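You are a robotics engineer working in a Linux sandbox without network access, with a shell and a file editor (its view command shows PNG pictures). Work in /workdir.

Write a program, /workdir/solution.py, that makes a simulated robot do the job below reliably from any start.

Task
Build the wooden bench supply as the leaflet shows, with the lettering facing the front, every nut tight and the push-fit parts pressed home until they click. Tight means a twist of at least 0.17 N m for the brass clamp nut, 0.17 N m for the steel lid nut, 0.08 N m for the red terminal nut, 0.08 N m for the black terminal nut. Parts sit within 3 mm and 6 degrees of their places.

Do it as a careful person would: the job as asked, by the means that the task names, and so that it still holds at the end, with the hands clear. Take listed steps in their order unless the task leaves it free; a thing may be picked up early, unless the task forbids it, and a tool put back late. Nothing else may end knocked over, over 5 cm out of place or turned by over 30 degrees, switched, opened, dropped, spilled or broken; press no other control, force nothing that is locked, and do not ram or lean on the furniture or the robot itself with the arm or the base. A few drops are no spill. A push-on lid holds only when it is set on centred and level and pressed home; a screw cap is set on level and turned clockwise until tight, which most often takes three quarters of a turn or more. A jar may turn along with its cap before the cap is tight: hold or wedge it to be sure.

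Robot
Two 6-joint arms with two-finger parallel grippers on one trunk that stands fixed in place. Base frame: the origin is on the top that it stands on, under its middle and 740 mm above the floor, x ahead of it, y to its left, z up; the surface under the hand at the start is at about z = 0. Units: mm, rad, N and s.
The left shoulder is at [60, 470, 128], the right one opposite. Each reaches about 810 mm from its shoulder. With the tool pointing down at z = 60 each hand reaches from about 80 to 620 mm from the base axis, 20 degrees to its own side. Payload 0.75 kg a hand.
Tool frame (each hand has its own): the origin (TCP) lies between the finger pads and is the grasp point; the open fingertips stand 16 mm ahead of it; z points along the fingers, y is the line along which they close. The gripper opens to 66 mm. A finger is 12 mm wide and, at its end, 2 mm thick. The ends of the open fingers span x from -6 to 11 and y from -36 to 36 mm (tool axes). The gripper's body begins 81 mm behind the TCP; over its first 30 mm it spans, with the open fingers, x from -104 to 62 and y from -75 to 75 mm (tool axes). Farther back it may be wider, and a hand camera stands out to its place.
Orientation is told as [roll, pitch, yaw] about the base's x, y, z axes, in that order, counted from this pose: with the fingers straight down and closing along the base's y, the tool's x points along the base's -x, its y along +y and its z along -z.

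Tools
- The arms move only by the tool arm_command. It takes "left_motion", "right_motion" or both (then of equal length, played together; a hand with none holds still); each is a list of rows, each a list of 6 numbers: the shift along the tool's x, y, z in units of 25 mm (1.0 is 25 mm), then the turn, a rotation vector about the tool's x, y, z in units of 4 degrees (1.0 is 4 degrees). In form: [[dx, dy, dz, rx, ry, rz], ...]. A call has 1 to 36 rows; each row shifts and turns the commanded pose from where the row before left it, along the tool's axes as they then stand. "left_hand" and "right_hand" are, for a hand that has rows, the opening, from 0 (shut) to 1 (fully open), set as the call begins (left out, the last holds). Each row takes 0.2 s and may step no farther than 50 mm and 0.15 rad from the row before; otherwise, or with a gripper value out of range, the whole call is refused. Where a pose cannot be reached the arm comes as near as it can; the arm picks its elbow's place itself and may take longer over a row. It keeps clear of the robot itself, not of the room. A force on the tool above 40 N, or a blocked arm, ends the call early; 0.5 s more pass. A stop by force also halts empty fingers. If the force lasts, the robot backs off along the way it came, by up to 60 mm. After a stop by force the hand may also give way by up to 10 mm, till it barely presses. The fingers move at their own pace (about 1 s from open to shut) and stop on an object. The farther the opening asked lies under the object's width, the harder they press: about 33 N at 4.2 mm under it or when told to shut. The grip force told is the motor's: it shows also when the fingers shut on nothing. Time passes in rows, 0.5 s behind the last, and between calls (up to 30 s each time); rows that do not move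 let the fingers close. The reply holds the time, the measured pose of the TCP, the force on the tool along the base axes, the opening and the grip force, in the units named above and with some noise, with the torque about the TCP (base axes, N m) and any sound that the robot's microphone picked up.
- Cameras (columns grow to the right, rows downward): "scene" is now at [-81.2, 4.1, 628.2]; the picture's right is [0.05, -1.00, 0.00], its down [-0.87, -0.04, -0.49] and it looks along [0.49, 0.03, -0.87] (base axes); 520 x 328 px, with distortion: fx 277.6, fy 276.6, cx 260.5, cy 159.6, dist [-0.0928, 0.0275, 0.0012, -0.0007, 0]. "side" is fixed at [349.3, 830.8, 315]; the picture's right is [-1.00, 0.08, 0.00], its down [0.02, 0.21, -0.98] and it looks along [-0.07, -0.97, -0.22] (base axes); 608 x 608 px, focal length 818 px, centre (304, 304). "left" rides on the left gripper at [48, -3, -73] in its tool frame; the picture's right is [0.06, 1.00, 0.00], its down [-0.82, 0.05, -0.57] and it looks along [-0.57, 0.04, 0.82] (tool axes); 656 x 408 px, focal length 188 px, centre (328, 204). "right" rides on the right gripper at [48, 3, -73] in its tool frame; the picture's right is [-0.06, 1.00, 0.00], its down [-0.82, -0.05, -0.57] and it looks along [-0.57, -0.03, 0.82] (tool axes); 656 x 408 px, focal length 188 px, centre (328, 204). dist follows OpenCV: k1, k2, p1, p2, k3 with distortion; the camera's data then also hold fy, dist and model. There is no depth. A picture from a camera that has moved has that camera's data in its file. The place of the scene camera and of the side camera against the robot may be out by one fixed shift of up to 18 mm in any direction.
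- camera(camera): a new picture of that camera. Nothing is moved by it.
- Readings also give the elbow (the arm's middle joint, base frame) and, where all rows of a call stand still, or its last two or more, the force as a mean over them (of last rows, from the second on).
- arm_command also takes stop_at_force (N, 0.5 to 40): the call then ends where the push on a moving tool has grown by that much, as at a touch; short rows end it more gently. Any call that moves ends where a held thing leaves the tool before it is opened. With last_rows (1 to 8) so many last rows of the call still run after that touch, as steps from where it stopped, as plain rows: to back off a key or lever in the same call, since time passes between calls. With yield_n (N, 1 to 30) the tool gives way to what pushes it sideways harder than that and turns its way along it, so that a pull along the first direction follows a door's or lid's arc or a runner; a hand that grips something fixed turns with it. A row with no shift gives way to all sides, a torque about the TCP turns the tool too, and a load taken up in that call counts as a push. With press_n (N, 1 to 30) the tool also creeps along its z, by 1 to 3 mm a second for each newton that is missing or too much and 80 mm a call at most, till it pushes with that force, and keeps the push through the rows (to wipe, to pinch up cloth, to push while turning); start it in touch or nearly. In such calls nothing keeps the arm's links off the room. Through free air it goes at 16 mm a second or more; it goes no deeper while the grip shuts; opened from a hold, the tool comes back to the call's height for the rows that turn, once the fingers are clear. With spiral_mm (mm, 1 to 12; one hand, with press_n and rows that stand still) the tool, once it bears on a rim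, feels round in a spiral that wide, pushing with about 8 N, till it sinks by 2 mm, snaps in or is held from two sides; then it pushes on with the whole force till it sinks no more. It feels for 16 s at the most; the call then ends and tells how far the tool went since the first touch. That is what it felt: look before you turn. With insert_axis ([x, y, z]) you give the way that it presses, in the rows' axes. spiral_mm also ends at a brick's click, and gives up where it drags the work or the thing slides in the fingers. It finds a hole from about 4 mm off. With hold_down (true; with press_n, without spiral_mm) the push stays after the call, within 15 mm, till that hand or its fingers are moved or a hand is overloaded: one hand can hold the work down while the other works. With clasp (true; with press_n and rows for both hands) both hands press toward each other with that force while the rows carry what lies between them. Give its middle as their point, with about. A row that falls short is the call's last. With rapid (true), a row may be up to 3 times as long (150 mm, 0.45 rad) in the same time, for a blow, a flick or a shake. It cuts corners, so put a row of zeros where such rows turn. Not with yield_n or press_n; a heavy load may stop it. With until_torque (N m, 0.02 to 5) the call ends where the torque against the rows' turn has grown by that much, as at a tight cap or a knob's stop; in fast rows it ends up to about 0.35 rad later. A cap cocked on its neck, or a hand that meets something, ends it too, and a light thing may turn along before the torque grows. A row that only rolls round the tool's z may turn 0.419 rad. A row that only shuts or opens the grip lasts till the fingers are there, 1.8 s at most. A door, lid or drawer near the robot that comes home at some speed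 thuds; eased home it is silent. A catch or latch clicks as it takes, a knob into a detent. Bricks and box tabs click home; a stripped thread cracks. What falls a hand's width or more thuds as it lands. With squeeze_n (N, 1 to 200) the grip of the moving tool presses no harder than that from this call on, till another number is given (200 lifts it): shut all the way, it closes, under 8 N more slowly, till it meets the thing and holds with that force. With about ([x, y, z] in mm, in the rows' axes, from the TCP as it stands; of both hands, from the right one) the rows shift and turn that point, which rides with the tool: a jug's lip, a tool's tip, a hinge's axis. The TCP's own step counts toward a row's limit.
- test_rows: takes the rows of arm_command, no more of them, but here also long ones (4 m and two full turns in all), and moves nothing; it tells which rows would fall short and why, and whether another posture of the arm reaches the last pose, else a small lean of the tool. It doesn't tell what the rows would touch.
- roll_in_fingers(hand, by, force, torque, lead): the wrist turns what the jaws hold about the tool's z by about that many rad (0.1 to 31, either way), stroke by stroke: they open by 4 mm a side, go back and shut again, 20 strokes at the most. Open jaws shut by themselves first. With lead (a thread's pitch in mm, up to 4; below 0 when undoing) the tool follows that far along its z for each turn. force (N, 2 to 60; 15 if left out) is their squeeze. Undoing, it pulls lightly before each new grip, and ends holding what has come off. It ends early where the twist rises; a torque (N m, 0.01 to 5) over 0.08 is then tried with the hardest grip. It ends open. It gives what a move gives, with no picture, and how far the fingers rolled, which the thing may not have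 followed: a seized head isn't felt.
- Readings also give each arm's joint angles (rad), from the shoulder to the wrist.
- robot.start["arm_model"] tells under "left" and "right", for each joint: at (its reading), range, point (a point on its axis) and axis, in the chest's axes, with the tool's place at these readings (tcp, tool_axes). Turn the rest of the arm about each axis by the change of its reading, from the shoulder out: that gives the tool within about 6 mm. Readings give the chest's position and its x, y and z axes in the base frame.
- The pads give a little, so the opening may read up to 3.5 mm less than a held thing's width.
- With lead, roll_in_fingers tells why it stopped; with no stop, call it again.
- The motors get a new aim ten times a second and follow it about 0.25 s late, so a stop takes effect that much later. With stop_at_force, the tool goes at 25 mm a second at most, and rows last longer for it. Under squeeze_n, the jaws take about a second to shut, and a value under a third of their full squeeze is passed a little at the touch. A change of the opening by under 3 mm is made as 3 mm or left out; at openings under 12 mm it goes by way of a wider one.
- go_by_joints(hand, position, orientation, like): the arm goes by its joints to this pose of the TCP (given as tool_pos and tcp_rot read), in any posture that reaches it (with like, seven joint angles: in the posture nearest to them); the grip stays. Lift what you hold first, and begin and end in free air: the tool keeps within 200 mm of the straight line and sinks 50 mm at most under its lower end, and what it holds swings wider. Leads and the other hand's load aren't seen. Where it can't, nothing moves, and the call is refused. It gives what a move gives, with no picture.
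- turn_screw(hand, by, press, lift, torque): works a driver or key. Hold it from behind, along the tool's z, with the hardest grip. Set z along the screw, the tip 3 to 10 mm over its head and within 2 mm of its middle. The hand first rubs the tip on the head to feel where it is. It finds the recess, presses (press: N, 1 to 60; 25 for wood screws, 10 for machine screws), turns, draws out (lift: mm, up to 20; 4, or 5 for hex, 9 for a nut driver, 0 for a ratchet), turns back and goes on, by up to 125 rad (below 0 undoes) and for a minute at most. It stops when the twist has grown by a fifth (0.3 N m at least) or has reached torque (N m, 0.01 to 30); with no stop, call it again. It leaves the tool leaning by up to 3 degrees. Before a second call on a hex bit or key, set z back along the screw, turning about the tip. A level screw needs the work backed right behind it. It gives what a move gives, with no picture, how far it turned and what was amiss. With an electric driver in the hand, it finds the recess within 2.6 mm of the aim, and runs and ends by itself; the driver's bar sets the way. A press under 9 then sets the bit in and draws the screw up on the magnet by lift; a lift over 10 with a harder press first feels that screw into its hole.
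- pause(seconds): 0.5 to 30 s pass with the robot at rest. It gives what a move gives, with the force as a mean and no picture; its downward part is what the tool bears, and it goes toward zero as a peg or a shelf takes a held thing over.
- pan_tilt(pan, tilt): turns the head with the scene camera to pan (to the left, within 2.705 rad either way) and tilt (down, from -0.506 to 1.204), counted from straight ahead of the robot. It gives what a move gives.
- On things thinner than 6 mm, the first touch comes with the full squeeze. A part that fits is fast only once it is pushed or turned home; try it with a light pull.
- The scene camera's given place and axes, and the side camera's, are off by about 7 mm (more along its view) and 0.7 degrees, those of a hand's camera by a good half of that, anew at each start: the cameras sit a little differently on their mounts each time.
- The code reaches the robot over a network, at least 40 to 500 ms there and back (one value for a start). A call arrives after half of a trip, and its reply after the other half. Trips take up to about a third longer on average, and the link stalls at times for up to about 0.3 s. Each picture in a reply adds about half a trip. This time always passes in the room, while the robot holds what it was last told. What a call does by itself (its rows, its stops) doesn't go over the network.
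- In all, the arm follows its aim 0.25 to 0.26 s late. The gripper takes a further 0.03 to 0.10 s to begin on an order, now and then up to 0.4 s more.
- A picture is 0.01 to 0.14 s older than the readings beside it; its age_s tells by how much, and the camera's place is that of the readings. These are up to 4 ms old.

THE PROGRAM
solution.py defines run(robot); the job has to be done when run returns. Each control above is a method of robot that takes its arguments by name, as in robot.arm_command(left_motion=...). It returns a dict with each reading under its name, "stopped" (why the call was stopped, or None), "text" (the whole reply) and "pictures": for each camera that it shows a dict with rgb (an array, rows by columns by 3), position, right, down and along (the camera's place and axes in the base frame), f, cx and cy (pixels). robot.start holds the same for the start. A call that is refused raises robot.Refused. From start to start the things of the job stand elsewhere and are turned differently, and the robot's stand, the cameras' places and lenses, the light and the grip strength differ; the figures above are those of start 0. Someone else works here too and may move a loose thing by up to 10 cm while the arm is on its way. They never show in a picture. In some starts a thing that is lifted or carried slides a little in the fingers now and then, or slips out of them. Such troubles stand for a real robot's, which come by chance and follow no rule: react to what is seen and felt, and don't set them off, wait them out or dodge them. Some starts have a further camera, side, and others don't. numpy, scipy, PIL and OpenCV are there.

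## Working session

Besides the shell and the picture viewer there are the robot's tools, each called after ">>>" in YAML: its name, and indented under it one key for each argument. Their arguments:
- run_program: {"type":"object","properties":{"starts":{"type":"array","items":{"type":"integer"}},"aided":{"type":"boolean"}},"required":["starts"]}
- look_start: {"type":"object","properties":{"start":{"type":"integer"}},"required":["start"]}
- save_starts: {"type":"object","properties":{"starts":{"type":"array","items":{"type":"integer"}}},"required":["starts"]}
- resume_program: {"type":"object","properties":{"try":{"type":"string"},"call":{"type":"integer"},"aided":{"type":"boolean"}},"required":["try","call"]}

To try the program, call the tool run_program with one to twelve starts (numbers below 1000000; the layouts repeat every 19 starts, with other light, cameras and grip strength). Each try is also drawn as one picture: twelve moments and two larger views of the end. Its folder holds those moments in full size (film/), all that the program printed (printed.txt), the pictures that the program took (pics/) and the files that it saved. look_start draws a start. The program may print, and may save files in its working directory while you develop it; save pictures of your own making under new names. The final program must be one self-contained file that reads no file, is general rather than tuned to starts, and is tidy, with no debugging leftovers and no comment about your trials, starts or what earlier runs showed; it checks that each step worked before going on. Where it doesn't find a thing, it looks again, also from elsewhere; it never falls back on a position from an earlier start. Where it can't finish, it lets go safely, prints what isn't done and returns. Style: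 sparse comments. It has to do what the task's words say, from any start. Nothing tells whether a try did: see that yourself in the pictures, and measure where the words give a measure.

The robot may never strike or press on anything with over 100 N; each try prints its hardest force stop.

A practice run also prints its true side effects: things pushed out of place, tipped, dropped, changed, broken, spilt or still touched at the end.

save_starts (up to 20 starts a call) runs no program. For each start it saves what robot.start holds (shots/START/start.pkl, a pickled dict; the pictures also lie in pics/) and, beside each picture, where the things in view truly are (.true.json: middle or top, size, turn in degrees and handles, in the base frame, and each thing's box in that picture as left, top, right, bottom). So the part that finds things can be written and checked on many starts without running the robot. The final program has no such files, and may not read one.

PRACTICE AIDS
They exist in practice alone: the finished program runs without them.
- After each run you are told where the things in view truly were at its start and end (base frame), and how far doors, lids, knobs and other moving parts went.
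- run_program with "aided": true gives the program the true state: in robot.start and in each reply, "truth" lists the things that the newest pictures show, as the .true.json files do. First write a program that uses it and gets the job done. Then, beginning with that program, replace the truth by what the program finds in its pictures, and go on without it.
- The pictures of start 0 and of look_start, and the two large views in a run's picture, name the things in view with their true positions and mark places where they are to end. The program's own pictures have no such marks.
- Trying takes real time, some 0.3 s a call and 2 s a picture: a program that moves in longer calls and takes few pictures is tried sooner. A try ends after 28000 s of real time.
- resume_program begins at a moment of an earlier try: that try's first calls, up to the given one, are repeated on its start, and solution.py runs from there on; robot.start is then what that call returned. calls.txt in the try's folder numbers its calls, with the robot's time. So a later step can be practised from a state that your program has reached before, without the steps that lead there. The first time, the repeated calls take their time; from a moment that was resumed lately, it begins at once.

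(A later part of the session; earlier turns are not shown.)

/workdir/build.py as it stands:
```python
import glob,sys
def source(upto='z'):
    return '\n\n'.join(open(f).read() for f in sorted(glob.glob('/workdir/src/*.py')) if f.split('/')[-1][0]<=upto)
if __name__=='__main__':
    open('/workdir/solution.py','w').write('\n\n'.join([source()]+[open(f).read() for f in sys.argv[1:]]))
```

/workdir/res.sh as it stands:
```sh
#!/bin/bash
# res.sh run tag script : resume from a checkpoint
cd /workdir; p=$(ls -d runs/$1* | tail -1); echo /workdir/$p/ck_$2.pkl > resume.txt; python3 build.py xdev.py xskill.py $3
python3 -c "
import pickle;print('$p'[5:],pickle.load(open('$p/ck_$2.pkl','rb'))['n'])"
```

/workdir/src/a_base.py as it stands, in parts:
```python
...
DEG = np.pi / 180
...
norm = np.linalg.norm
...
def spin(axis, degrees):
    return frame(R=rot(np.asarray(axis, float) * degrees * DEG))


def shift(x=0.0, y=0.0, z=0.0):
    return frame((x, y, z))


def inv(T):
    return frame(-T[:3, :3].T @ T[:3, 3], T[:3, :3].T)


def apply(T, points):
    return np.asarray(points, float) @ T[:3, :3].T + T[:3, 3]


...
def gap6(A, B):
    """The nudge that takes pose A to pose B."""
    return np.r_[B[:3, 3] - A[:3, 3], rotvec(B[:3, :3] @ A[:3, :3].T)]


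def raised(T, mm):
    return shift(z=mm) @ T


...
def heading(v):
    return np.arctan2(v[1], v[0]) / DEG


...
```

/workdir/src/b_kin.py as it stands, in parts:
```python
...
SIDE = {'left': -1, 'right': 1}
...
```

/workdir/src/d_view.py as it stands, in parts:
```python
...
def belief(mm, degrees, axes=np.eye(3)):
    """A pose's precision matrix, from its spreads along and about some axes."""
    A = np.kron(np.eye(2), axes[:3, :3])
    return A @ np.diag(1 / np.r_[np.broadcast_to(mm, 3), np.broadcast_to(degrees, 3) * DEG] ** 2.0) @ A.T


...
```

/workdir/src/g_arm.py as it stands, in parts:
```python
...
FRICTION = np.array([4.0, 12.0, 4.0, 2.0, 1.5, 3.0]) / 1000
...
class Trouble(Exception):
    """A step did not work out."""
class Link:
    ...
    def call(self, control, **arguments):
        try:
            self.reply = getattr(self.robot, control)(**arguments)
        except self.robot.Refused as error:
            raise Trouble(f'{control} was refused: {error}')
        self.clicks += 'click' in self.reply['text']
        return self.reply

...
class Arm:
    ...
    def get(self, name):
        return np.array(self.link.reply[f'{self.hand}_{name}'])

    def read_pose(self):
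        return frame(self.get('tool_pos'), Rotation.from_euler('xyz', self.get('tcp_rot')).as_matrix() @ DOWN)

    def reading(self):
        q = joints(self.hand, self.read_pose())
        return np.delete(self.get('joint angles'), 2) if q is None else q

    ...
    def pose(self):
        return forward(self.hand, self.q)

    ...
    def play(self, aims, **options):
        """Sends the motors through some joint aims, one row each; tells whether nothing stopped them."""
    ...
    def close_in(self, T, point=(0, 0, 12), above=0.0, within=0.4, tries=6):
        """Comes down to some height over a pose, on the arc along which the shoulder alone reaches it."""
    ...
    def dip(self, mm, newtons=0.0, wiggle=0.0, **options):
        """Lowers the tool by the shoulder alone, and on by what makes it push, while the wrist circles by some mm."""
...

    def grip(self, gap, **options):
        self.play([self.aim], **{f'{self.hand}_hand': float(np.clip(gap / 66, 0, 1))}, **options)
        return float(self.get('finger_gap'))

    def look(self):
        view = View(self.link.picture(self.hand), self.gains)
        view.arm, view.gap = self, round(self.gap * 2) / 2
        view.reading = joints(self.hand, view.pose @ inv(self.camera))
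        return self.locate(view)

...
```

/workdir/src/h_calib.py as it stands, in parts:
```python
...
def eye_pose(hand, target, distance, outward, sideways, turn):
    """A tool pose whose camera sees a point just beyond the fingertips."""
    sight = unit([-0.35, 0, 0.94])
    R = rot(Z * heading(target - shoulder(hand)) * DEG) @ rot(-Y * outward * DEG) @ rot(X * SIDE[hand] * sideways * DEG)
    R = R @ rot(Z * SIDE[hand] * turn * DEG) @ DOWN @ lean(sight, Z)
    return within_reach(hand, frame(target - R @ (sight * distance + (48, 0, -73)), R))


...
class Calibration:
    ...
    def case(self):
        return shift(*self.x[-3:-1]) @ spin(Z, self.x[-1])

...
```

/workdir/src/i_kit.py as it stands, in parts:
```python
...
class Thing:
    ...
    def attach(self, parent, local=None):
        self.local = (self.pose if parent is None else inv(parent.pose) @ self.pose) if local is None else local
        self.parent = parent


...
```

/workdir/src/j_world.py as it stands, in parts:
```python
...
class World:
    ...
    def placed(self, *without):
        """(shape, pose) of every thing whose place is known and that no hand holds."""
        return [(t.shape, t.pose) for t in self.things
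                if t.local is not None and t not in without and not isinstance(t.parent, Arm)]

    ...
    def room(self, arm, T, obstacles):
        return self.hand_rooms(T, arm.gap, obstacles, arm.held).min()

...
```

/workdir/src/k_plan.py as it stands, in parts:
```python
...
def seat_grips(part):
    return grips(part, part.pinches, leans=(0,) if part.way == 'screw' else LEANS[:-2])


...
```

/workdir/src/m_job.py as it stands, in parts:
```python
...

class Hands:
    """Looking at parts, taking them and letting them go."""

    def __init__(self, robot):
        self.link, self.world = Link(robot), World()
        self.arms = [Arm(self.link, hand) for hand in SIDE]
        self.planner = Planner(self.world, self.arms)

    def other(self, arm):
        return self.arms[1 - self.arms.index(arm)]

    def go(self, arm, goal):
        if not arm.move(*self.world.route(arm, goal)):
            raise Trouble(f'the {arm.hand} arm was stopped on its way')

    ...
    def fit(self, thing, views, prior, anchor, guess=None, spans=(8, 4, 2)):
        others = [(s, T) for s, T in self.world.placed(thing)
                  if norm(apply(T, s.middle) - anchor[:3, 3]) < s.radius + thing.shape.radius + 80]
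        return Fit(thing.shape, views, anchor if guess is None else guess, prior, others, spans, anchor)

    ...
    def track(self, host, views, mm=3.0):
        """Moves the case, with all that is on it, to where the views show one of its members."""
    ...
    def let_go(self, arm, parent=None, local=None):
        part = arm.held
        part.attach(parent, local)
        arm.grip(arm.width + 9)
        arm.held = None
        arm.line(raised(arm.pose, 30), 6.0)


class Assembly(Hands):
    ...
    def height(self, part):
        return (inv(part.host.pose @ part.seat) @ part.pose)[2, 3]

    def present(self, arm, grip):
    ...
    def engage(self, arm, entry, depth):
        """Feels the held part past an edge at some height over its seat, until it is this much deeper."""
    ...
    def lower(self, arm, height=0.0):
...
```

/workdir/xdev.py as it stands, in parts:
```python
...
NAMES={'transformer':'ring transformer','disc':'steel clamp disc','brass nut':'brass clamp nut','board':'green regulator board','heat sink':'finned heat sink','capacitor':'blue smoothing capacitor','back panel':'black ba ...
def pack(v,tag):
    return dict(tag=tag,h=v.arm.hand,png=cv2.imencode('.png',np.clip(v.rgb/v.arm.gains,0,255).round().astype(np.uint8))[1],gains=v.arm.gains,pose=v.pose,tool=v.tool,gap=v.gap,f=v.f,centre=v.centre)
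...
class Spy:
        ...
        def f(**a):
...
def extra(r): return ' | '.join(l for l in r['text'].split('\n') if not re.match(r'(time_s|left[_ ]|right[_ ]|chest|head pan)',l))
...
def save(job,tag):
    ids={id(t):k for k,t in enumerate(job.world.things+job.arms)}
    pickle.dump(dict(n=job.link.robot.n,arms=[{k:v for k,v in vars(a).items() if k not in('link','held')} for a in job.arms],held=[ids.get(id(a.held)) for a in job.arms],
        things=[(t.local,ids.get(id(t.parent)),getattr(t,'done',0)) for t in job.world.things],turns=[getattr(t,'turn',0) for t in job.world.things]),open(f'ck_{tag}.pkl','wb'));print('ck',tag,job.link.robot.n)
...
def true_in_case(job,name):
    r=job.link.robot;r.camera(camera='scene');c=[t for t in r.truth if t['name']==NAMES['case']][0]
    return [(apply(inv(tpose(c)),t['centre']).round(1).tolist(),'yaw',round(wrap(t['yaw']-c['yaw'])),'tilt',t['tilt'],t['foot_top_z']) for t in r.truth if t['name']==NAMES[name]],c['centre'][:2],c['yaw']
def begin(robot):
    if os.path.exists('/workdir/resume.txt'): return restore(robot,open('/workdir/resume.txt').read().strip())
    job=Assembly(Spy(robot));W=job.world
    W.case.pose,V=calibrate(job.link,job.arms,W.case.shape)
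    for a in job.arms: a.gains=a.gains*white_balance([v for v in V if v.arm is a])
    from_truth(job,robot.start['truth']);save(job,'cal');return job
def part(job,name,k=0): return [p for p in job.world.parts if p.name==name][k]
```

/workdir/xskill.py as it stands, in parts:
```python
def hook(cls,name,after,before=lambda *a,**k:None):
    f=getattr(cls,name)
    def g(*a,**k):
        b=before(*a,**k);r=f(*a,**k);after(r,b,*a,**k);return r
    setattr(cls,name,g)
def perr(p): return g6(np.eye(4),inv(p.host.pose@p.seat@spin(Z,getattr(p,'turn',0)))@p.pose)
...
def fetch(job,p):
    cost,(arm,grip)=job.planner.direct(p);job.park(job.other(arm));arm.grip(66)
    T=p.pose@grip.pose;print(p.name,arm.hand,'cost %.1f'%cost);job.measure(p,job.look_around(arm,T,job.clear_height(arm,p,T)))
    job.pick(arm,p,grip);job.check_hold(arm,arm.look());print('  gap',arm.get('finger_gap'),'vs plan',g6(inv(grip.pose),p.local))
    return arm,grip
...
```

>>> resume_program:
  try: "020_start7"
  call: 115
  aided: true

```text
start 7: the program ran to its end; ended at 294 s after 73 calls; force stops 0; side effects: ws ring nut is still touched; picture: runs/021_start7/film.png
truly, at the start (base frame, mm): plywood supply case middle [301.0, -66.0, 46.0], turned -89.0 degrees; ring transformer middle [153.0, 69.0, 15.0], turned -88.0 degrees; steel clamp disc middle [245.0, 185.0, 18.0], turned -87.0 degrees; green regulator board middle [130.0, 174.0, 8.0], turned -130.0 degrees; cream front panel middle [456.0, 170.0, 36.0], turned -87.0 degrees; black back panel middle [501.0, 173.0, 36.0], turned -87.0 degrees; plywood supply lid middle [396.0, -333.0, 17.0], turned -88.0 degrees; brass clamp nut middle [238.0, 64.0, 8.0], turned 22.0 degrees; blue smoothing capacitor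 middle [191.0, 267.0, 11.0], turned -45.0 degrees; finned heat sink middle [259.0, 234.0, 9.0], turned 3.0 degrees; steel lid nut middle [384.0, 40.0, 8.0], turned 89.0 degrees; steel lid nut middle [375.0, -204.0, 8.0], turned -78.0 degrees; black panel voltmeter middle [227.0, -265.0, 12.0], turned 16.0 degrees; red rocker switch middle [305.0, -218.0, 8.0], turned -47.0 degrees; blue charging outlet middle [115.0, -353.0, 8.0], turned 114.0 degrees; white voltage knob middle [54.0, -68.0, 9.0], turned -142.0 degrees
truly, at the end (base frame, mm): plywood supply case middle [300.0, -68.0, 46.0], turned -89.0 degrees; ring transformer middle [342.0, -67.0, 28.0], turned -120.0 degrees; steel clamp disc middle [342.0, -68.0, 45.0], turned -94.0 degrees; green regulator board middle [130.0, 174.0, 8.0], turned -130.0 degrees; cream front panel middle [456.0, 170.0, 36.0], turned -87.0 degrees; black back panel middle [501.0, 173.0, 36.0], turned -87.0 degrees; plywood supply lid middle [396.0, -333.0, 17.0], turned -88.0 degrees; brass clamp nut middle [342.0, -67.0, 60.0], turned -120.0 degrees; blue smoothing capacitor middle [191.0, 267.0, 11.0], turned -45.0 degrees; finned heat sink middle [259.0, 234.0, 9.0], turned 3.0 degrees; steel lid nut middle [384.0, 40.0, 8.0], turned 89.0 degrees; steel lid nut middle [375.0, -204.0, 8.0], turned -78.0 degrees; black panel voltmeter middle [227.0, -265.0, 12.0], turned 16.0 degrees; red rocker switch middle [305.0, -218.0, 8.0], turned -47.0 degrees; blue charging outlet middle [115.0, -353.0, 8.0], turned 114.0 degrees; white voltage knob middle [54.0, -68.0, 9.0], turned -142.0 degrees
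disc left cost 2.5
 measure disc 0.44 [-2.1  1.7 -0.   0.4 -0.1  0. ]
  gap 41.5 vs plan [-2.4 -0.2 -3.9  0.  -0.6  0. ]
  #142 close_in(3) [-0.2  0.2 16.7 -0.3 -0.1  0.1]
     dip 6.7 2 0 [-0.1  0.5  7.1] [-5.  8.  2.] 
     seen [-0.   0.2  7.7 -1.   1.2  0.2]
     dip 5.0 2 0 [0.4 0.4 7.6] [-2.  3.  9.] 
     dip 5.0 5 0 [0.5 0.4 7.5] [-4.  8.  8.] 
     dip 5.0 6 1.2 [0.9 0.2 7.6] [-7. 14. 11.] 
     dip 5.0 9 2 [1.2 0.3 7.6] [-0.  0. 18.] 
lower 7.590189716048165
([([0.0, 42.0, 45.0], 'yaw', -4, 'tilt', 0, [43.0, 47.0])], [300.0, -67.0], -90.0)
ck disc 151
brass nut right cost 0.1
 measure brass nut 0.46 [-0.7  0.2  0.8 -0.5 -0.5  0. ]
  gap 22.3 vs plan [-0.2 -0.3  0.3 -0.3  1.6  0. ]
  #175 close_in(2) [ 0.4 -0.1 12.2  0.1 -0.1  0. ]
     dip 4.7 2 0 [ 0.4  0.4 10.4] [-4. -5.  6.] 
     dip 2.9 4 0 [ 0.1  0.2 10.3] [-1.  1. 11.] 
     dip 2.8 5 1.2 [ 0.   0.1 10.2] [ 1.  2. 12.] 
     dip 2.7 7 2.2 [ 0.4 -0.3  5.8] [3. 5. 9.] 
     seen [ 0.3 -0.5  6.5  0.6 -1.2 -0.2]
([([-0.3, 42.0, 61.0], 'yaw', -100, 'tilt', 0, [53.0, 69.0])], [300.0, -68.0], -89.0)
ck nut 181
   roll [ -0.5  -0.2   5.9   2.9   0.3 -48.6] F [ 0.6 -1.   7.2] M [39. -2. 10.] 22.0 
   roll [ -0.5   1.2   5.3   5.    2.4 -97. ] F [-0.7 -2.8  8. ] M [ 18. -28.  11.] 22.3 
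   roll [   0.7    1.7    5.1    6.9    4.6 -145.9] F [-0.5 -1.3  7.3] M [ -6. -12.  12.] 22.0 
   roll [  1.5   1.2   4.4  -7.2  -5.9 164.9] F [-1.5 -4.   5.1] M [27.  7.  7.] 22.0 
   roll [  1.8   0.4   3.9  -4.9  -4.7 116.9] F [2.2 2.6 6.9] M [35. -4. 12.] 22.3 
   roll [ 1.3 -0.4  3.9 -2.2 -3.2 68.1] F [0.8 1.2 4.9] M [ 18. -25.  11.] 22.3 
([([-0.3, 42.0, 60.0], 'yaw', -31, 'tilt', 0, [52.0, 68.0])], [300.0, -68.0], -89.0)
```

```bash
cd /workdir && cat > e4.py <<'E'
def run(robot):
    job=begin(robot);l,r=job.arms;p=part(job,'brass nut');arm=p.parent
    for k in range(3):
        q=arm.q;rep=job.link.call('roll_in_fingers',hand=arm.hand,by=18,torque=0.25,lead=1.0)
        print(arm.pose[:3,3],arm.q-q,rep['time_s'],extra(rep));print(true_in_case(job,'brass nut'))
E
./res.sh 021 nut e4.py
```

```text
021_start7 181
```

>>> resume_program:
  try: "021_start7"
  call: 181
  aided: true

```text
start 7: the program ran to its end; ended at 443 s after 8 calls; force stops 0; side effects: ws toroid is still touched; picture: runs/022_start7/film.png
truly, at the start (base frame, mm): plywood supply case middle [301.0, -66.0, 46.0], turned -89.0 degrees; ring transformer middle [153.0, 69.0, 15.0], turned -88.0 degrees; steel clamp disc middle [245.0, 185.0, 18.0], turned -87.0 degrees; green regulator board middle [130.0, 174.0, 8.0], turned -130.0 degrees; cream front panel middle [456.0, 170.0, 36.0], turned -87.0 degrees; black back panel middle [501.0, 173.0, 36.0], turned -87.0 degrees; plywood supply lid middle [396.0, -333.0, 17.0], turned -88.0 degrees; brass clamp nut middle [238.0, 64.0, 8.0], turned 22.0 degrees; blue smoothing capacitor middle [191.0, 267.0, 11.0], turned -45.0 degrees; finned heat sink middle [259.0, 234.0, 9.0], turned 3.0 degrees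; steel lid nut middle [384.0, 40.0, 8.0], turned 89.0 degrees; steel lid nut middle [375.0, -204.0, 8.0], turned -78.0 degrees; black panel voltmeter middle [227.0, -265.0, 12.0], turned 16.0 degrees; red rocker switch middle [305.0, -218.0, 8.0], turned -47.0 degrees; blue charging outlet middle [115.0, -353.0, 8.0], turned 114.0 degrees; white voltage knob middle [54.0, -68.0, 9.0], turned -142.0 degrees
truly, at the end (base frame, mm): plywood supply case middle [300.0, -68.0, 46.0], turned -90.0 degrees; ring transformer middle [342.0, -69.0, 28.0], turned -97.0 degrees; steel clamp disc middle [342.0, -69.0, 45.0], turned -93.0 degrees; green regulator board middle [130.0, 174.0, 8.0], turned -130.0 degrees; cream front panel middle [456.0, 170.0, 36.0], turned -87.0 degrees; black back panel middle [501.0, 173.0, 36.0], turned -87.0 degrees; plywood supply lid middle [396.0, -333.0, 17.0], turned -88.0 degrees; brass clamp nut middle [342.0, -68.0, 60.0], turned -123.0 degrees; blue smoothing capacitor middle [191.0, 267.0, 11.0], turned -45.0 degrees; finned heat sink middle [259.0, 234.0, 9.0], turned 3.0 degrees; steel lid nut middle [384.0, 40.0, 8.0], turned 89.0 degrees; steel lid nut middle [375.0, -204.0, 8.0], turned -78.0 degrees; black panel voltmeter middle [227.0, -265.0, 12.0], turned 16.0 degrees; red rocker switch middle [305.0, -218.0, 8.0], turned -47.0 degrees; blue charging outlet middle [115.0, -353.0, 8.0], turned 114.0 degrees; white voltage knob middle [54.0, -68.0, 9.0], turned -142.0 degrees
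[341.7 -65.7  56.1] [-0.   0.1 -0.   0.   0.   5.7] 342.1 fingers rolled: 5.271 | strokes: 4
([([0.0, 42.0, 60.0], 'yaw', -33, 'tilt', 0, [52.0, 68.0])], [300.0, -68.0], -90.0)
[342.5 -67.4  44.2] [-0.   0.   0.   0.  -0.  -0.1] 393.4 fingers rolled: 0.052 | strokes: 3 | stopped: the arm has no room for the strokes
([([0.0, 42.0, 60.0], 'yaw', -33, 'tilt', 0, [52.0, 68.0])], [300.0, -68.0], -90.0)
[343.2 -67.4  41.5] [-0.   0.  -0.   0.   0.  -0.4] 442.5 fingers rolled: 0.052 | strokes: 3 | stopped: the arm has no room for the strokes
([([0.0, 42.0, 60.0], 'yaw', -33, 'tilt', 0, [52.0, 68.0])], [300.0, -68.0], -90.0)
```

```bash
cd /workdir && python3 - <<'E'
s=open('/workdir/src/g_arm.py').read()
s=s.replace("    def grip(self, gap","""    def roll(self, to, pace=0.4, **options):
        \"\"\"Turns the last joint alone to an angle, counted clockwise; tells whether nothing stopped it.\"\"\"
        start, way = self.aim.copy(), to - SIDE[self.hand] * self.aim[5]
        count = int(np.ceil(abs(way) / pace)) or 1
        rows = [[0, 0, 0, 0, 0, way / count / (4 * DEG)]] * count
        reply = self.link.call('arm_command', **{f'{self.hand}_motion': rows}, **options)
        self.aim = self.reading() if reply['stopped'] else np.r_[start[:5], SIDE[self.hand] * to]
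        return not reply['stopped']

    def grip(self, gap""");open('/workdir/src/g_arm.py','w').write(s)
E
cat > e4.py <<'E'
def run(robot):
    job=begin(robot);l,r=job.arms;p=part(job,'brass nut');arm=p.parent;sg=SIDE[arm.hand]
    def st(tag): print(tag,(inv(p.host.pose@p.seat)@p.pose)[:3,3],'roll %.2f lag %.3f'%(sg*arm.reading()[5],sg*(arm.aim-arm.reading())[5]),'F',arm.get('ft_force').round(),'M',arm.get('wrist_torque')*100,arm.get('finger_gap'),extra(job.link.reply))
    for k in range(9):
        free=arm.roll(2.8,0.2,until_torque=0.2);st('turn');print('   ',true_in_case(job,'brass nut'))
        if not free and job.height(p)<2: break
        arm.grip(arm.width+6);arm.roll(-2.8);st('back')
        arm.dip(1.0);arm.grip(0);st('grip')
    save(job,'tight')
    for k in range(12):
        arm.roll(sg*arm.aim[5]+.03);st('more')
    print('   ',true_in_case(job,'brass nut'))
E
./res.sh 021 nut e4.py
```

```text
021_start7 181
```

>>> resume_program:
  try: "021_start7"
  call: 181
  aided: true

```text
start 7: the program ran to its end; ended at 329 s after 29 calls; force stops 0; side effects: ws disc is still touched; ws ring nut is still touched; picture: runs/023_start7/film.png
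truly, at the start (base frame, mm): plywood supply case middle [301.0, -66.0, 46.0], turned -89.0 degrees; ring transformer middle [153.0, 69.0, 15.0], turned -88.0 degrees; steel clamp disc middle [245.0, 185.0, 18.0], turned -87.0 degrees; green regulator board middle [130.0, 174.0, 8.0], turned -130.0 degrees; cream front panel middle [456.0, 170.0, 36.0], turned -87.0 degrees; black back panel middle [501.0, 173.0, 36.0], turned -87.0 degrees; plywood supply lid middle [396.0, -333.0, 17.0], turned -88.0 degrees; brass clamp nut middle [238.0, 64.0, 8.0], turned 22.0 degrees; blue smoothing capacitor middle [191.0, 267.0, 11.0], turned -45.0 degrees; finned heat sink middle [259.0, 234.0, 9.0], turned 3.0 degrees; steel lid nut middle [384.0, 40.0, 8.0], turned 89.0 degrees; steel lid nut middle [375.0, -204.0, 8.0], turned -78.0 degrees; black panel voltmeter middle [227.0, -265.0, 12.0], turned 16.0 degrees; red rocker switch middle [305.0, -218.0, 8.0], turned -47.0 degrees; blue charging outlet middle [115.0, -353.0, 8.0], turned 114.0 degrees; white voltage knob middle [54.0, -68.0, 9.0], turned -142.0 degrees
truly, at the end (base frame, mm): plywood supply case middle [297.0, -69.0, 48.0], turned -92.0 degrees; ring transformer middle [339.0, -72.0, 30.0], turned -122.0 degrees; steel clamp disc middle [340.0, -71.0, 47.0], turned -105.0 degrees; green regulator board middle [130.0, 174.0, 8.0], turned -130.0 degrees; cream front panel middle [456.0, 170.0, 36.0], turned -87.0 degrees; black back panel middle [501.0, 173.0, 36.0], turned -87.0 degrees; plywood supply lid middle [396.0, -333.0, 17.0], turned -88.0 degrees; brass clamp nut middle [339.0, -70.0, 61.0], turned 120.0 degrees; blue smoothing capacitor middle [191.0, 267.0, 11.0], turned -45.0 degrees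; finned heat sink middle [259.0, 234.0, 9.0], turned 3.0 degrees; steel lid nut middle [384.0, 40.0, 8.0], turned 89.0 degrees; steel lid nut middle [375.0, -204.0, 8.0], turned -78.0 degrees; black panel voltmeter middle [227.0, -265.0, 12.0], turned 16.0 degrees; red rocker switch middle [305.0, -218.0, 8.0], turned -47.0 degrees; blue charging outlet middle [115.0, -353.0, 8.0], turned 114.0 degrees; white voltage knob middle [54.0, -68.0, 9.0], turned -142.0 degrees
turn [-1.  -0.8  3.4] roll 2.79 lag 0.006 F [2. 1. 4.] M [ 2. -7. 12.] 22.3 
    ([([-0.3, 42.0, 60.0], 'yaw', -53, 'tilt', 0, [52.0, 68.0])], [300.0, -68.0], -89.0)
back [ 2.2 -3.5 -3.9] roll -2.79 lag -0.007 F [1. 3. 1.] M [ 2. -4. -3.] 29.3 
     dip 1.0 [ 2.9  4.  -3.8] [-2. -2.  0.] 
grip [ 2.3 -4.3 -3.9] roll -2.80 lag -0.000 F [0. 1. 3.] M [-1.  1. -4.] 22.6 
turn [ 5.3 -3.2 -6.9] roll 2.78 lag 0.016 F [2. 2. 2.] M [11. 16. 17.] 22.3 
    ([([0.0, 42.0, 59.0], 'yaw', 1, 'tilt', 0, [51.0, 67.0])], [299.0, -69.0], -90.0)
back [ 5.1 -2.4 -6.5] roll -2.79 lag -0.013 F [-3. -3. -0.] M [ 7. -7. -7.] 29.3 
     dip 1.0 [ 0.4  4.2 -6.6] [-0.  0.  2.] 
grip [ 2.9 -3.2 -6.9] roll -2.80 lag -0.004 F [-3. -4.  2.] M [19.  3. -5.] 22.6 
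   ! case moved [-2. -3. -2.] by call 196
turn [ 5.2 -1.2 -8.1] roll 0.72 lag 0.000 F [2. 4. 1.] M [ 31.  -1. -21.] 21.5 stopped in row 19 (right hand): the torque grew by the amount asked; the commanded pose is now the measured one
    ([([0.3, 42.0, 59.0], 'yaw', -129, 'tilt', 0, [51.0, 67.0])], [298.0, -71.0], -91.0)
ck tight 197
more [ 5.2 -1.2 -8.1] roll 0.72 lag 0.027 F [-0. -1.  1.] M [47.  9. 25.] 21.5 
more [ 5.1 -1.1 -8. ] roll 0.75 lag 0.027 F [ 0. -0.  2.] M [60. 10. 26.] 21.5 
more [ 5.1 -1.2 -7.9] roll 0.78 lag 0.024 F [2. 0. 2.] M [50. 14. 30.] 21.5 
more [ 5.  -1.2 -7.8] roll 0.81 lag 0.029 F [2. 1. 2.] M [52. 11. 26.] 21.5 
more [ 5.  -1.2 -7.7] roll 0.84 lag 0.027 F [1. 1. 3.] M [57. 11. 31.] 21.5 
more [ 4.9 -1.2 -7.6] roll 0.86 lag 0.032 F [2. 1. 3.] M [52. 16. 38.] 21.5 
more [ 4.6 -1.2 -7.6] roll 0.89 lag 0.030 F [4. 4. 4.] M [49. 17. 40.] 21.5 
more [ 4.4 -1.2 -7.4] roll 0.93 lag 0.027 F [2. 1. 3.] M [65. 16. 37.] 21.5 
more [ 4.4 -1.3 -7.3] roll 0.96 lag 0.028 F [1. 2. 2.] M [70. 14. 35.] 21.5 
more [ 4.3 -1.4 -7.1] roll 0.99 lag 0.027 F [ 0. -1.  2.] M [71.  7. 34.] 21.5 
more [ 4.1 -1.7 -6.9] roll 1.02 lag 0.029 F [-1. -4.  1.] M [71.  8. 36.] 21.5 
   ! case moved [-1.  2. -1.] by call 209
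more [ 4.  -2.5 -6.5] roll 1.05 lag 0.024 F [-3. -4.  0.] M [66.  5. 27.] 21.5 
    ([([-0.5, 42.0, 61.0], 'yaw', -148, 'tilt', 2, [52.0, 69.0])], [297.0, -69.0], -92.0)
```

```bash
cd /workdir && python3 - <<'E'
s=open('/workdir/src/g_arm.py').read()
old=s[s.index("    def roll(self"):s.index("    def grip(self")]
new='''    def relax(self):
        """Takes back whatever the motors push with."""
        self.play([self.reading() + np.clip(self.aim - self.reading(), -0.3 * FRICTION, 0.3 * FRICTION)] * 2)

    def roll(self, to, pace=0.4, gap=None, **options):
        """Sets the grip, then turns the last joint alone to a clockwise angle; tells whether nothing stopped it."""
        way = to - SIDE[self.hand] * self.aim[5]
        count = min(int(abs(way) / pace) + 1, 34)
        rows = [[0, 0, 0, 0, 0, way / count / (4 * DEG)]] * count
        if gap is not None:
            rows, options[f'{self.hand}_hand'] = [[0] * 6] * 2 + rows, gap / 66
        stopped = self.link.call('arm_command', **{f'{self.hand}_motion': rows}, **options)['stopped']
        self.aim = self.reading() if stopped else np.r_[self.aim[:5], SIDE[self.hand] * to]
        return not stopped

    @property
    def rolled(self):
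        return SIDE[self.hand] * self.reading()[5]

    @property
    def twist(self):
        """The clockwise torque that the last joint gives."""
        return -self.get('wrist_torque') @ self.read_pose()[:3, 2]

'''
s=s.replace(old,new);open('/workdir/src/g_arm.py','w').write(s)
s=open('/workdir/src/m_job.py').read()
s=s.replace("        part.attach(parent, local)\n        arm.grip(arm.width + 9)","        part.attach(parent, local)\n        arm.relax()\n        arm.grip(arm.width + 9)")
s+='''
    def nut_height(self, arm, nut):
        """Looks at a nut that stands free on its stud."""
        view = arm.look()
        self.track(nut.host, [view], 2.0)
        guesses = [raised(nut.pose, dz) for dz in (0, 2, -2)]
        fits = [self.fit(nut, [view], belief((0.4, 0.4, 2.5), 0.3), nut.pose, g, (4, 2)) for g in guesses]
        height = (inv(nut.host.pose @ nut.seat) @ max(fits, key=lambda f: f.score).pose)[2, 3]
        nut.local = raised(nut.seat, max(height, 0))
        return height

    def screw(self, arm, grip):
        """Runs an engaged nut down stroke by stroke, until it resists on its seat."""
        nut = arm.held
        for _ in range(STROKES):
            height, start = self.height(nut), arm.rolled
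            free = arm.roll(ROLL, 0.2, 0, until_torque=0.12)
            tight = not free and self.tighten(arm, nut)
            height -= PITCH * (arm.rolled - start) / (2 * np.pi)
            nut.attach(nut.host, raised(nut.seat, max(height, 0)))
            arm.relax()
            arm.held = None
            arm.roll(-ROLL, gap=grip.width + 8)
            if self.nut_height(arm, nut) < 1.5 and tight:
                return
            self.regrip(arm, nut, grip)
        raise Trouble(f'the {nut.name} did not come tight')

    def regrip(self, arm, nut, grip):
        T = nut.pose @ grip.pose
        T = T @ spin(Z, heading(T[:3, :3].T @ arm.pose[:3, 0]))
        if norm(gap6(arm.pose @ shift(z=12), T @ shift(z=12))[:3] * (1, 1, 0.5)) > 0.9:
            arm.close_in(T, within=0.5, tries=3)
        arm.held = nut
        nut.attach(arm)

    def tighten(self, arm, nut):
        """Twists in small steps; tells whether the nut bore its torque with a margin."""
        for _ in range(12):
            if arm.twist > 1.3 * nut.torque + 0.08:
                return True
            if arm.rolled > ROLL:
                break
            arm.roll(SIDE[arm.hand] * arm.aim[5] + 0.018)
        return False
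'''
s=s.replace("\n\nclass Hands:","\nROLL, PITCH, STROKES = 2.8, 1.0, 24\n\n\nclass Hands:",1).replace("]\n\nROLL","]\nROLL")
open('/workdir/src/m_job.py','w').write(s)
E
cat >> xskill.py <<'E'
hook(Arm,'roll',lambda r,b,arm,to,*a,**k:print('     roll %.2f lag %.3f tw %.2f'%(arm.rolled,SIDE[arm.hand]*arm.aim[5]-arm.rolled,arm.twist),perr(arm.held)[:3] if arm.held else '',arm.get('ft_force').round(),arm.get('finger_gap'),extra(arm.link.reply)[:50]))
hook(Assembly,'nut_height',lambda r,b,job,arm,p:print('   nut at %.1f'%r,[t['foot_top_z'] for t in job.link.robot.truth if t['name']==NAMES.get(p.name)]))
E
cat > e4.py <<'E'
def run(robot):
    job=begin(robot);l,r=job.arms;p=part(job,'brass nut');arm=p.parent;sg=SIDE[arm.hand]
    grip=seat_grips(p)[0];job.screw(arm,grip);save(job,'tight');print(true_in_case(job,'brass nut'))
    job.regrip(arm,p,grip);arm.grip(0);arm.dip(0,15)
    for k in range(14): arm.roll(sg*arm.aim[5]+.02+.004*k)
    print('   ',true_in_case(job,'brass nut'))
E
./res.sh 021 nut e4.py
```

```text
021_start7 181
```

>>> resume_program:
  try: "021_start7"
  call: 181
  aided: true

```text
start 7: the program ran to its end; ended at 500 s after 147 calls; force stops 0; side effects: ws ring nut is still touched; picture: runs/024_start7/film.png
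truly, at the start (base frame, mm): plywood supply case middle [301.0, -66.0, 46.0], turned -89.0 degrees; ring transformer middle [153.0, 69.0, 15.0], turned -88.0 degrees; steel clamp disc middle [245.0, 185.0, 18.0], turned -87.0 degrees; green regulator board middle [130.0, 174.0, 8.0], turned -130.0 degrees; cream front panel middle [456.0, 170.0, 36.0], turned -87.0 degrees; black back panel middle [501.0, 173.0, 36.0], turned -87.0 degrees; plywood supply lid middle [396.0, -333.0, 17.0], turned -88.0 degrees; brass clamp nut middle [238.0, 64.0, 8.0], turned 22.0 degrees; blue smoothing capacitor middle [191.0, 267.0, 11.0], turned -45.0 degrees; finned heat sink middle [259.0, 234.0, 9.0], turned 3.0 degrees; steel lid nut middle [384.0, 40.0, 8.0], turned 89.0 degrees; steel lid nut middle [375.0, -204.0, 8.0], turned -78.0 degrees; black panel voltmeter middle [227.0, -265.0, 12.0], turned 16.0 degrees; red rocker switch middle [305.0, -218.0, 8.0], turned -47.0 degrees; blue charging outlet middle [115.0, -353.0, 8.0], turned 114.0 degrees; white voltage knob middle [54.0, -68.0, 9.0], turned -142.0 degrees
truly, at the end (base frame, mm): plywood supply case middle [296.0, -72.0, 46.0], turned -95.0 degrees; ring transformer middle [338.0, -76.0, 28.0], turned -125.0 degrees; steel clamp disc middle [338.0, -76.0, 45.0], turned -99.0 degrees; green regulator board middle [130.0, 174.0, 8.0], turned -130.0 degrees; cream front panel middle [456.0, 170.0, 36.0], turned -87.0 degrees; black back panel middle [501.0, 173.0, 36.0], turned -87.0 degrees; plywood supply lid middle [396.0, -333.0, 17.0], turned -88.0 degrees; brass clamp nut middle [338.0, -76.0, 55.0], turned 152.0 degrees; blue smoothing capacitor middle [191.0, 267.0, 11.0], turned -45.0 degrees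; finned heat sink middle [259.0, 234.0, 9.0], turned 3.0 degrees; steel lid nut middle [384.0, 40.0, 8.0], turned 89.0 degrees; steel lid nut middle [375.0, -204.0, 8.0], turned -78.0 degrees; black panel voltmeter middle [227.0, -265.0, 12.0], turned 16.0 degrees; red rocker switch middle [305.0, -218.0, 8.0], turned -47.0 degrees; blue charging outlet middle [115.0, -353.0, 8.0], turned 114.0 degrees; white voltage knob middle [54.0, -68.0, 9.0], turned -142.0 degrees
1. -3. -0.] 22.0 
     roll -2.65 lag 0.023 tw 0.12 [-0.5 -0.3  0.2] [ 1.  0. -0.] 22.0 
     roll -2.64 lag 0.029 tw 0.15 [-0.6 -0.4  0.2] [2. 1. 1.] 22.0 
     roll -2.61 lag 0.022 tw 0.12 [-0.6 -0.3  0.3] [-2. -3.  0.] 22.0 
     roll -2.60 lag 0.029 tw 0.21 [-0.5 -0.   0.3] [-1. -2.  1.] 22.0 
     roll -2.58 lag 0.029 tw 0.23 [-0.6 -0.1  0.2] [2. 0. 3.] 22.0 
     roll -2.56 lag 0.025 tw 0.23 [-0.6 -0.1  0.2] [0. 0. 2.] 21.8 
     roll -2.54 lag 0.026 tw 0.25 [-0.6 -0.1  0.2] [-1. -2.  0.] 21.8 
     roll -2.53 lag 0.034 tw 0.28 [-0.7 -0.2  0.2] [0. 0. 0.] 21.8 
     roll -2.51 lag 0.027 tw 0.28 [-0.7 -0.2  0.2] [3. 3. 2.] 21.8 
     roll -2.49 lag 0.030 tw 0.25 [-0.6  0.1  0.3] [-0. -1.  0.] 21.8 
     roll -2.47 lag 0.026 tw 0.23 [-0.7  0.   0.2] [4. 4. 5.] 21.8 
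     roll -2.80 lag 0.001 tw -0.03  [-0. -1. -0.] 31.9 
   nut at 0.2 [[47.0, 63.0]]
     roll -2.31 lag 0.000 tw -0.30 [-0.5  0.4  0.5] [-0.  1. -1.] 22.0 stopped in row 5 (right hand): the torque grew by 
     roll -2.31 lag 0.020 tw 0.03 [-0.5  0.4  0.5] [-1.  1.  2.] 21.8 
     roll -2.30 lag 0.035 tw 0.29 [-0.6  0.3  0.5] [3. 4. 4.] 22.0 
     roll -2.29 lag 0.039 tw 0.32 [-0.7  0.3  0.5] [3. 3. 4.] 22.0 
     roll -2.81 lag 0.012 tw -0.12  [-0. -0.  0.] 31.9 
   nut at 0.2 [[47.0, 63.0]]
ck tight 306
([([0.1, 42.1, 55.0], 'yaw', -111, 'tilt', 0, [47.0, 63.0])], [296.0, -72.0], -94.0)
   ! case moved [-1.  0. -2.] by call 312
     roll -2.81 lag 0.009 tw 0.40 [ 0.5 -0.6  1.1] [-3. -6. 16.] 22.6 
     roll -2.79 lag 0.011 tw 0.31 [ 0.5 -0.6  0.8] [-2. -4. 15.] 22.6 
     roll -2.76 lag 0.008 tw 0.35 [ 0.5 -0.6  0.5] [-1. -2. 15.] 22.6 
     roll -2.73 lag 0.011 tw 0.34 [ 0.4 -0.6  0.2] [-3. -5. 14.] 22.6 
     roll -2.69 lag 0.011 tw 0.31 [ 0.2 -1.  -0.1] [-1. -2. 14.] 22.9 
     roll -2.65 lag 0.012 tw 0.26 [ 0.1 -1.1 -0.5] [-3. -5. 13.] 22.9 
     roll -2.60 lag 0.006 tw 0.25 [ 0. -1. -1.] [-3. -4. 13.] 22.9 
     roll -2.55 lag 0.000 tw 0.20 [-0.  -0.9 -1.7] [-3. -6. 14.] 22.9 
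     roll -2.50 lag 0.005 tw 0.15 [-0.1 -0.9 -2.1] [-1. -3. 12.] 22.6 
     roll -2.45 lag 0.004 tw 0.07 [-0.8 -1.2 -2.2] [-2. -4. 13.] 22.3 
     roll -2.39 lag 0.002 tw 0.13 [-1.4 -1.4 -2.6] [ 2.  1. 13.] 22.0 
     roll -2.33 lag 0.011 tw 0.27 [-1.4 -1.5 -2.6] [ 0. -1. 11.] 22.0 
     roll -2.26 lag 0.010 tw 0.34 [-1.8 -1.6 -3. ] [ 2.  1. 14.] 22.0 
     roll -2.19 lag 0.011 tw 0.42 [-2.  -1.5 -3.7] [ 1.  0. 12.] 22.0 
    ([([0.3, 42.2, 55.0], 'yaw', -113, 'tilt', 0, [47.0, 63.0])], [296.0, -72.0], -95.0)
```

```bash
cd /workdir && grep -v "^  #" runs/024_start7/printed.txt | cut -c1-110 | grep -v "roll -2.8[01] lag" | head -75
```

```text
     roll 2.79 lag 0.008 tw 0.11 [ 1.1 -0.6  3.6] [1. 1. 4.] 22.3 
     roll -2.79 lag -0.011 tw -0.03  [2. 3. 0.] 31.3 
   nut at 5.1 [[52.0, 68.0]]
     roll 2.79 lag 0.008 tw 0.09 [-0.2  1.6  4.7] [2. 3. 0.] 21.8 
     roll -2.78 lag -0.016 tw -0.12  [ 2.  3. -1.] 31.9 
   nut at 4.3 [[51.0, 67.0]]
     roll 2.79 lag 0.013 tw 0.13 [0.9 0.6 3.1] [-1. -3.  0.] 22.0 
     roll -2.78 lag -0.018 tw -0.08  [-1. -2.  0.] 31.0 
   nut at 3.3 [[50.0, 66.0]]
     roll 2.78 lag 0.018 tw 0.10 [-0.3  0.2  2.1] [-0. -2.  3.] 22.3 
     roll -2.79 lag -0.012 tw -0.07  [1. 2. 1.] 31.3 
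   nut at 2.5 [[49.0, 65.0]]
   ! case moved [ 0. -2. -2.] by call 212
     roll 2.79 lag 0.006 tw 0.10 [ 0.2 -0.3  1.5] [2. 2. 0.] 22.3 
     roll -2.79 lag -0.007 tw -0.05  [0. 2. 1.] 31.3 
   nut at 1.5 [[49.0, 65.0]]
   ! case moved [-2.  0. -1.] by call 220
     roll 2.79 lag 0.010 tw 0.12 [1.4 2.9 1.3] [ 0. -0.  1.] 22.6 
     roll -2.79 lag -0.010 tw -0.07  [ 4.  7. -0.] 31.6 
   nut at 0.6 [[48.0, 64.0]]
     roll 1.73 lag 0.000 tw -0.33 [ 2.  -0.9 -0.1] [-1. -0. -1.] 22.6 stopped in row 26 (right hand): the torq
     roll 1.73 lag 0.019 tw 0.02 [ 2.  -0.9 -0.1] [ 0.  0. -1.] 22.6 
     roll 1.75 lag 0.021 tw 0.09 [ 2.1 -1.  -0.1] [ 1.  1. -3.] 22.6 
     roll 1.76 lag 0.024 tw 0.13 [ 2.2 -1.1 -0.1] [-2. -4. -3.] 22.3 
     roll 1.78 lag 0.022 tw 0.16 [ 2.4 -1.3 -0.1] [-0. -1. -0.] 22.3 
     roll 1.80 lag 0.025 tw 0.15 [ 2.3 -1.4 -0.4] [0. 1. 1.] 22.3 
     roll 1.82 lag 0.022 tw 0.11 [ 2.6 -1.6 -0.4] [2. 2. 0.] 22.0 
     roll 1.83 lag 0.026 tw 0.17 [ 2.6 -1.7 -0.4] [ 1.  0. -0.] 22.0 
     roll 1.85 lag 0.031 tw 0.24 [ 2.8 -1.8 -0.4] [-2. -2. -2.] 22.0 
     roll 1.87 lag 0.028 tw 0.24 [ 2.9 -1.8 -0.4] [-2. -2. -3.] 22.0 
     roll 1.89 lag 0.027 tw 0.20 [ 2.8 -1.8 -0.1] [0. 1. 0.] 22.0 
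     roll 1.90 lag 0.032 tw 0.27 [ 2.8 -1.8 -0.1] [-1. -2. -1.] 22.0 
     roll 1.92 lag 0.025 tw 0.27 [ 3.2 -1.1 -0.2] [-3. -6. -2.] 22.0 
   nut at 0.4 [[47.0, 63.0]]
     roll -2.76 lag 0.000 tw -0.26 [0.2 0.2 0.3] [-1.  1.  0.] 22.9 stopped in row 4 (right hand): the torque 
     roll -2.76 lag 0.023 tw -0.07 [0.2 0.2 0.3] [3. 4. 5.] 22.9 
     roll -2.76 lag 0.036 tw 0.27 [0.1 0.1 0.3] [2. 1. 3.] 22.9 
     roll -2.74 lag 0.037 tw 0.21 [0.2 0.1 0.3] [-3. -4. -2.] 22.9 
     roll -2.72 lag 0.037 tw 0.27 [0.1 0.  0.3] [-0. -2.  1.] 22.9 
     roll -2.70 lag 0.030 tw 0.15 [0.1 0.  0.4] [-1. -3. -2.] 22.6 
     roll -2.69 lag 0.040 tw 0.25 [0.1 0.  0.4] [-1. -2. -1.] 22.6 
     roll -2.67 lag 0.036 tw 0.20 [0.2 0.  0.4] [0. 0. 0.] 22.6 
     roll -2.65 lag 0.035 tw 0.21 [0.2 0.2 0.4] [-1. -3. -1.] 22.6 
     roll -2.63 lag 0.036 tw 0.15 [0.1 0.1 0.4] [1. 2. 2.] 22.6 
     roll -2.61 lag 0.032 tw 0.12 [0.2 0.2 0.4] [-3. -4. -4.] 22.3 
     roll -2.59 lag 0.031 tw 0.11 [0.2 0.3 0.4] [1. 1. 1.] 22.3 
     roll -2.57 lag 0.029 tw 0.07 [0.1 0.1 0.4] [1. 1. 1.] 22.3 
   nut at 0.2 [[47.0, 63.0]]
     roll -2.70 lag 0.000 tw -0.15 [-0.3  0.   0.2] [-2. -1. -1.] 22.3 stopped in row 5 (right hand): the torq
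     roll -2.71 lag 0.021 tw 0.09 [-0.3  0.   0.2] [2. 2. 0.] 22.3 
     roll -2.69 lag 0.023 tw 0.13 [-0.3  0.1  0.2] [2. 2. 0.] 22.0 
     roll -2.67 lag 0.024 tw 0.15 [-0.2  0.2  0.2] [1. 1. 0.] 22.0 
     roll -2.66 lag 0.024 tw 0.19 [-0.   0.3  0.2] [-1. -2.  0.] 22.0 
     roll -2.64 lag 0.022 tw 0.20 [0.  0.4 0.2] [ 1. -2.  0.] 22.0 
     roll -2.63 lag 0.032 tw 0.23 [0.1 0.4 0.2] [ 0.  0. -1.] 22.0 
     roll -2.60 lag 0.021 tw 0.22 [-0.   0.2  0.2] [3. 3. 2.] 22.0 
     roll -2.58 lag 0.021 tw 0.21 [0.  0.5 0.2] [ 0. -3. -0.] 21.8 
     roll -2.57 lag 0.025 tw 0.22 [-0.   0.4  0.2] [2. 2. 4.] 21.8 
     roll -2.55 lag 0.028 tw 0.23 [-0.   0.4  0.2] [2. 3. 6.] 21.8 
     roll -2.53 lag 0.026 tw 0.28 [-0.   0.4  0.2] [-1. -2. -0.] 21.8 
   ! case moved [-1. -2. -1.] by call 276
     roll -2.52 lag 0.030 tw 0.25 [0.1 1.  0.2] [-2. -3.  0.] 21.8 
   nut at 0.2 [[47.0, 63.0]]
     roll -2.66 lag 0.000 tw -0.26 [-0.5 -0.3  0.1] [-1. -0.  0.] 22.0 stopped in row 5 (right hand): the torq
     roll -2.66 lag 0.019 tw -0.03 [-0.5 -0.2  0.2] [-1. -3. -0.] 22.0 
     roll -2.65 lag 0.023 tw 0.12 [-0.5 -0.3  0.2] [ 1.  0. -0.] 22.0 
     roll -2.64 lag 0.029 tw 0.15 [-0.6 -0.4  0.2] [2. 1. 1.] 22.0 
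     roll -2.61 lag 0.022 tw 0.12 [-0.6 -0.3  0.3] [-2. -3.  0.] 22.0 
     roll -2.60 lag 0.029 tw 0.21 [-0.5 -0.   0.3] [-1. -2.  1.] 22.0 
     roll -2.58 lag 0.029 tw 0.23 [-0.6 -0.1  0.2] [2. 0. 3.] 22.0 
     roll -2.56 lag 0.025 tw 0.23 [-0.6 -0.1  0.2] [0. 0. 2.] 21.8 
     roll -2.54 lag 0.026 tw 0.25 [-0.6 -0.1  0.2] [-1. -2.  0.] 21.8 
     roll -2.53 lag 0.034 tw 0.28 [-0.7 -0.2  0.2] [0. 0. 0.] 21.8 
     roll -2.51 lag 0.027 tw 0.28 [-0.7 -0.2  0.2] [3. 3. 2.] 21.8 
     roll -2.49 lag 0.030 tw 0.25 [-0.6  0.1  0.3] [-0. -1.  0.] 21.8 
```

```bash
cd /workdir
cat > e4.py <<'E'
def run(robot):
    job=begin(robot);l,r=job.arms;p=part(job,'brass nut');arm=p.parent if isinstance(p.parent,Arm) else r;sg=SIDE[arm.hand]
    grip=seat_grips(p)[0];job.regrip(arm,p,grip);arm.grip(0);print('grip',arm.get('grip_force'))
    for t in(.2,.25,.3,.35,.4,.5): print(t,arm.roll(arm.rolled+.8,.1,until_torque=t),true_in_case(job,'brass nut'))
    arm.roll(arm.rolled+.55,.1);job.let_go(arm,p.host,p.seat);print(true_in_case(job,'brass nut'));save(job,'brass')
    S=[]
    for pl in((150,40,0,0),(150,10,20,0),(150,45,-25,0)):
        T=eye_pose('right',apply(job.world.case.pose,(0,-36,20)),*pl)
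        if job.world.room(arm,T,job.world.placed())>8: job.go(arm,T);S.append(pack(arm.look(),'stand'))
    pickle.dump(S,open('views.pkl','wb'))
    for n,stages in(('board',((6,3),)),('back panel',((60,5),)),('front panel',((60,5),)),('lid',((20,5),))):
        p=part(job,n)
        try:
            arm,grip=fetch(job,p);job.present(arm,grip);save(job,n[:5].strip()+'_over')
            for s in stages: job.engage(arm,*s)
        except Exception as e: print(repr(e));print(true_in_case(job,n));return
        print('lower',job.lower(arm));job.let_go(arm,p.host,p.seat);print(true_in_case(job,n));save(job,n[:5].strip())
E
./res.sh 024 tight e4.py
```

```text
024_start7 306
```

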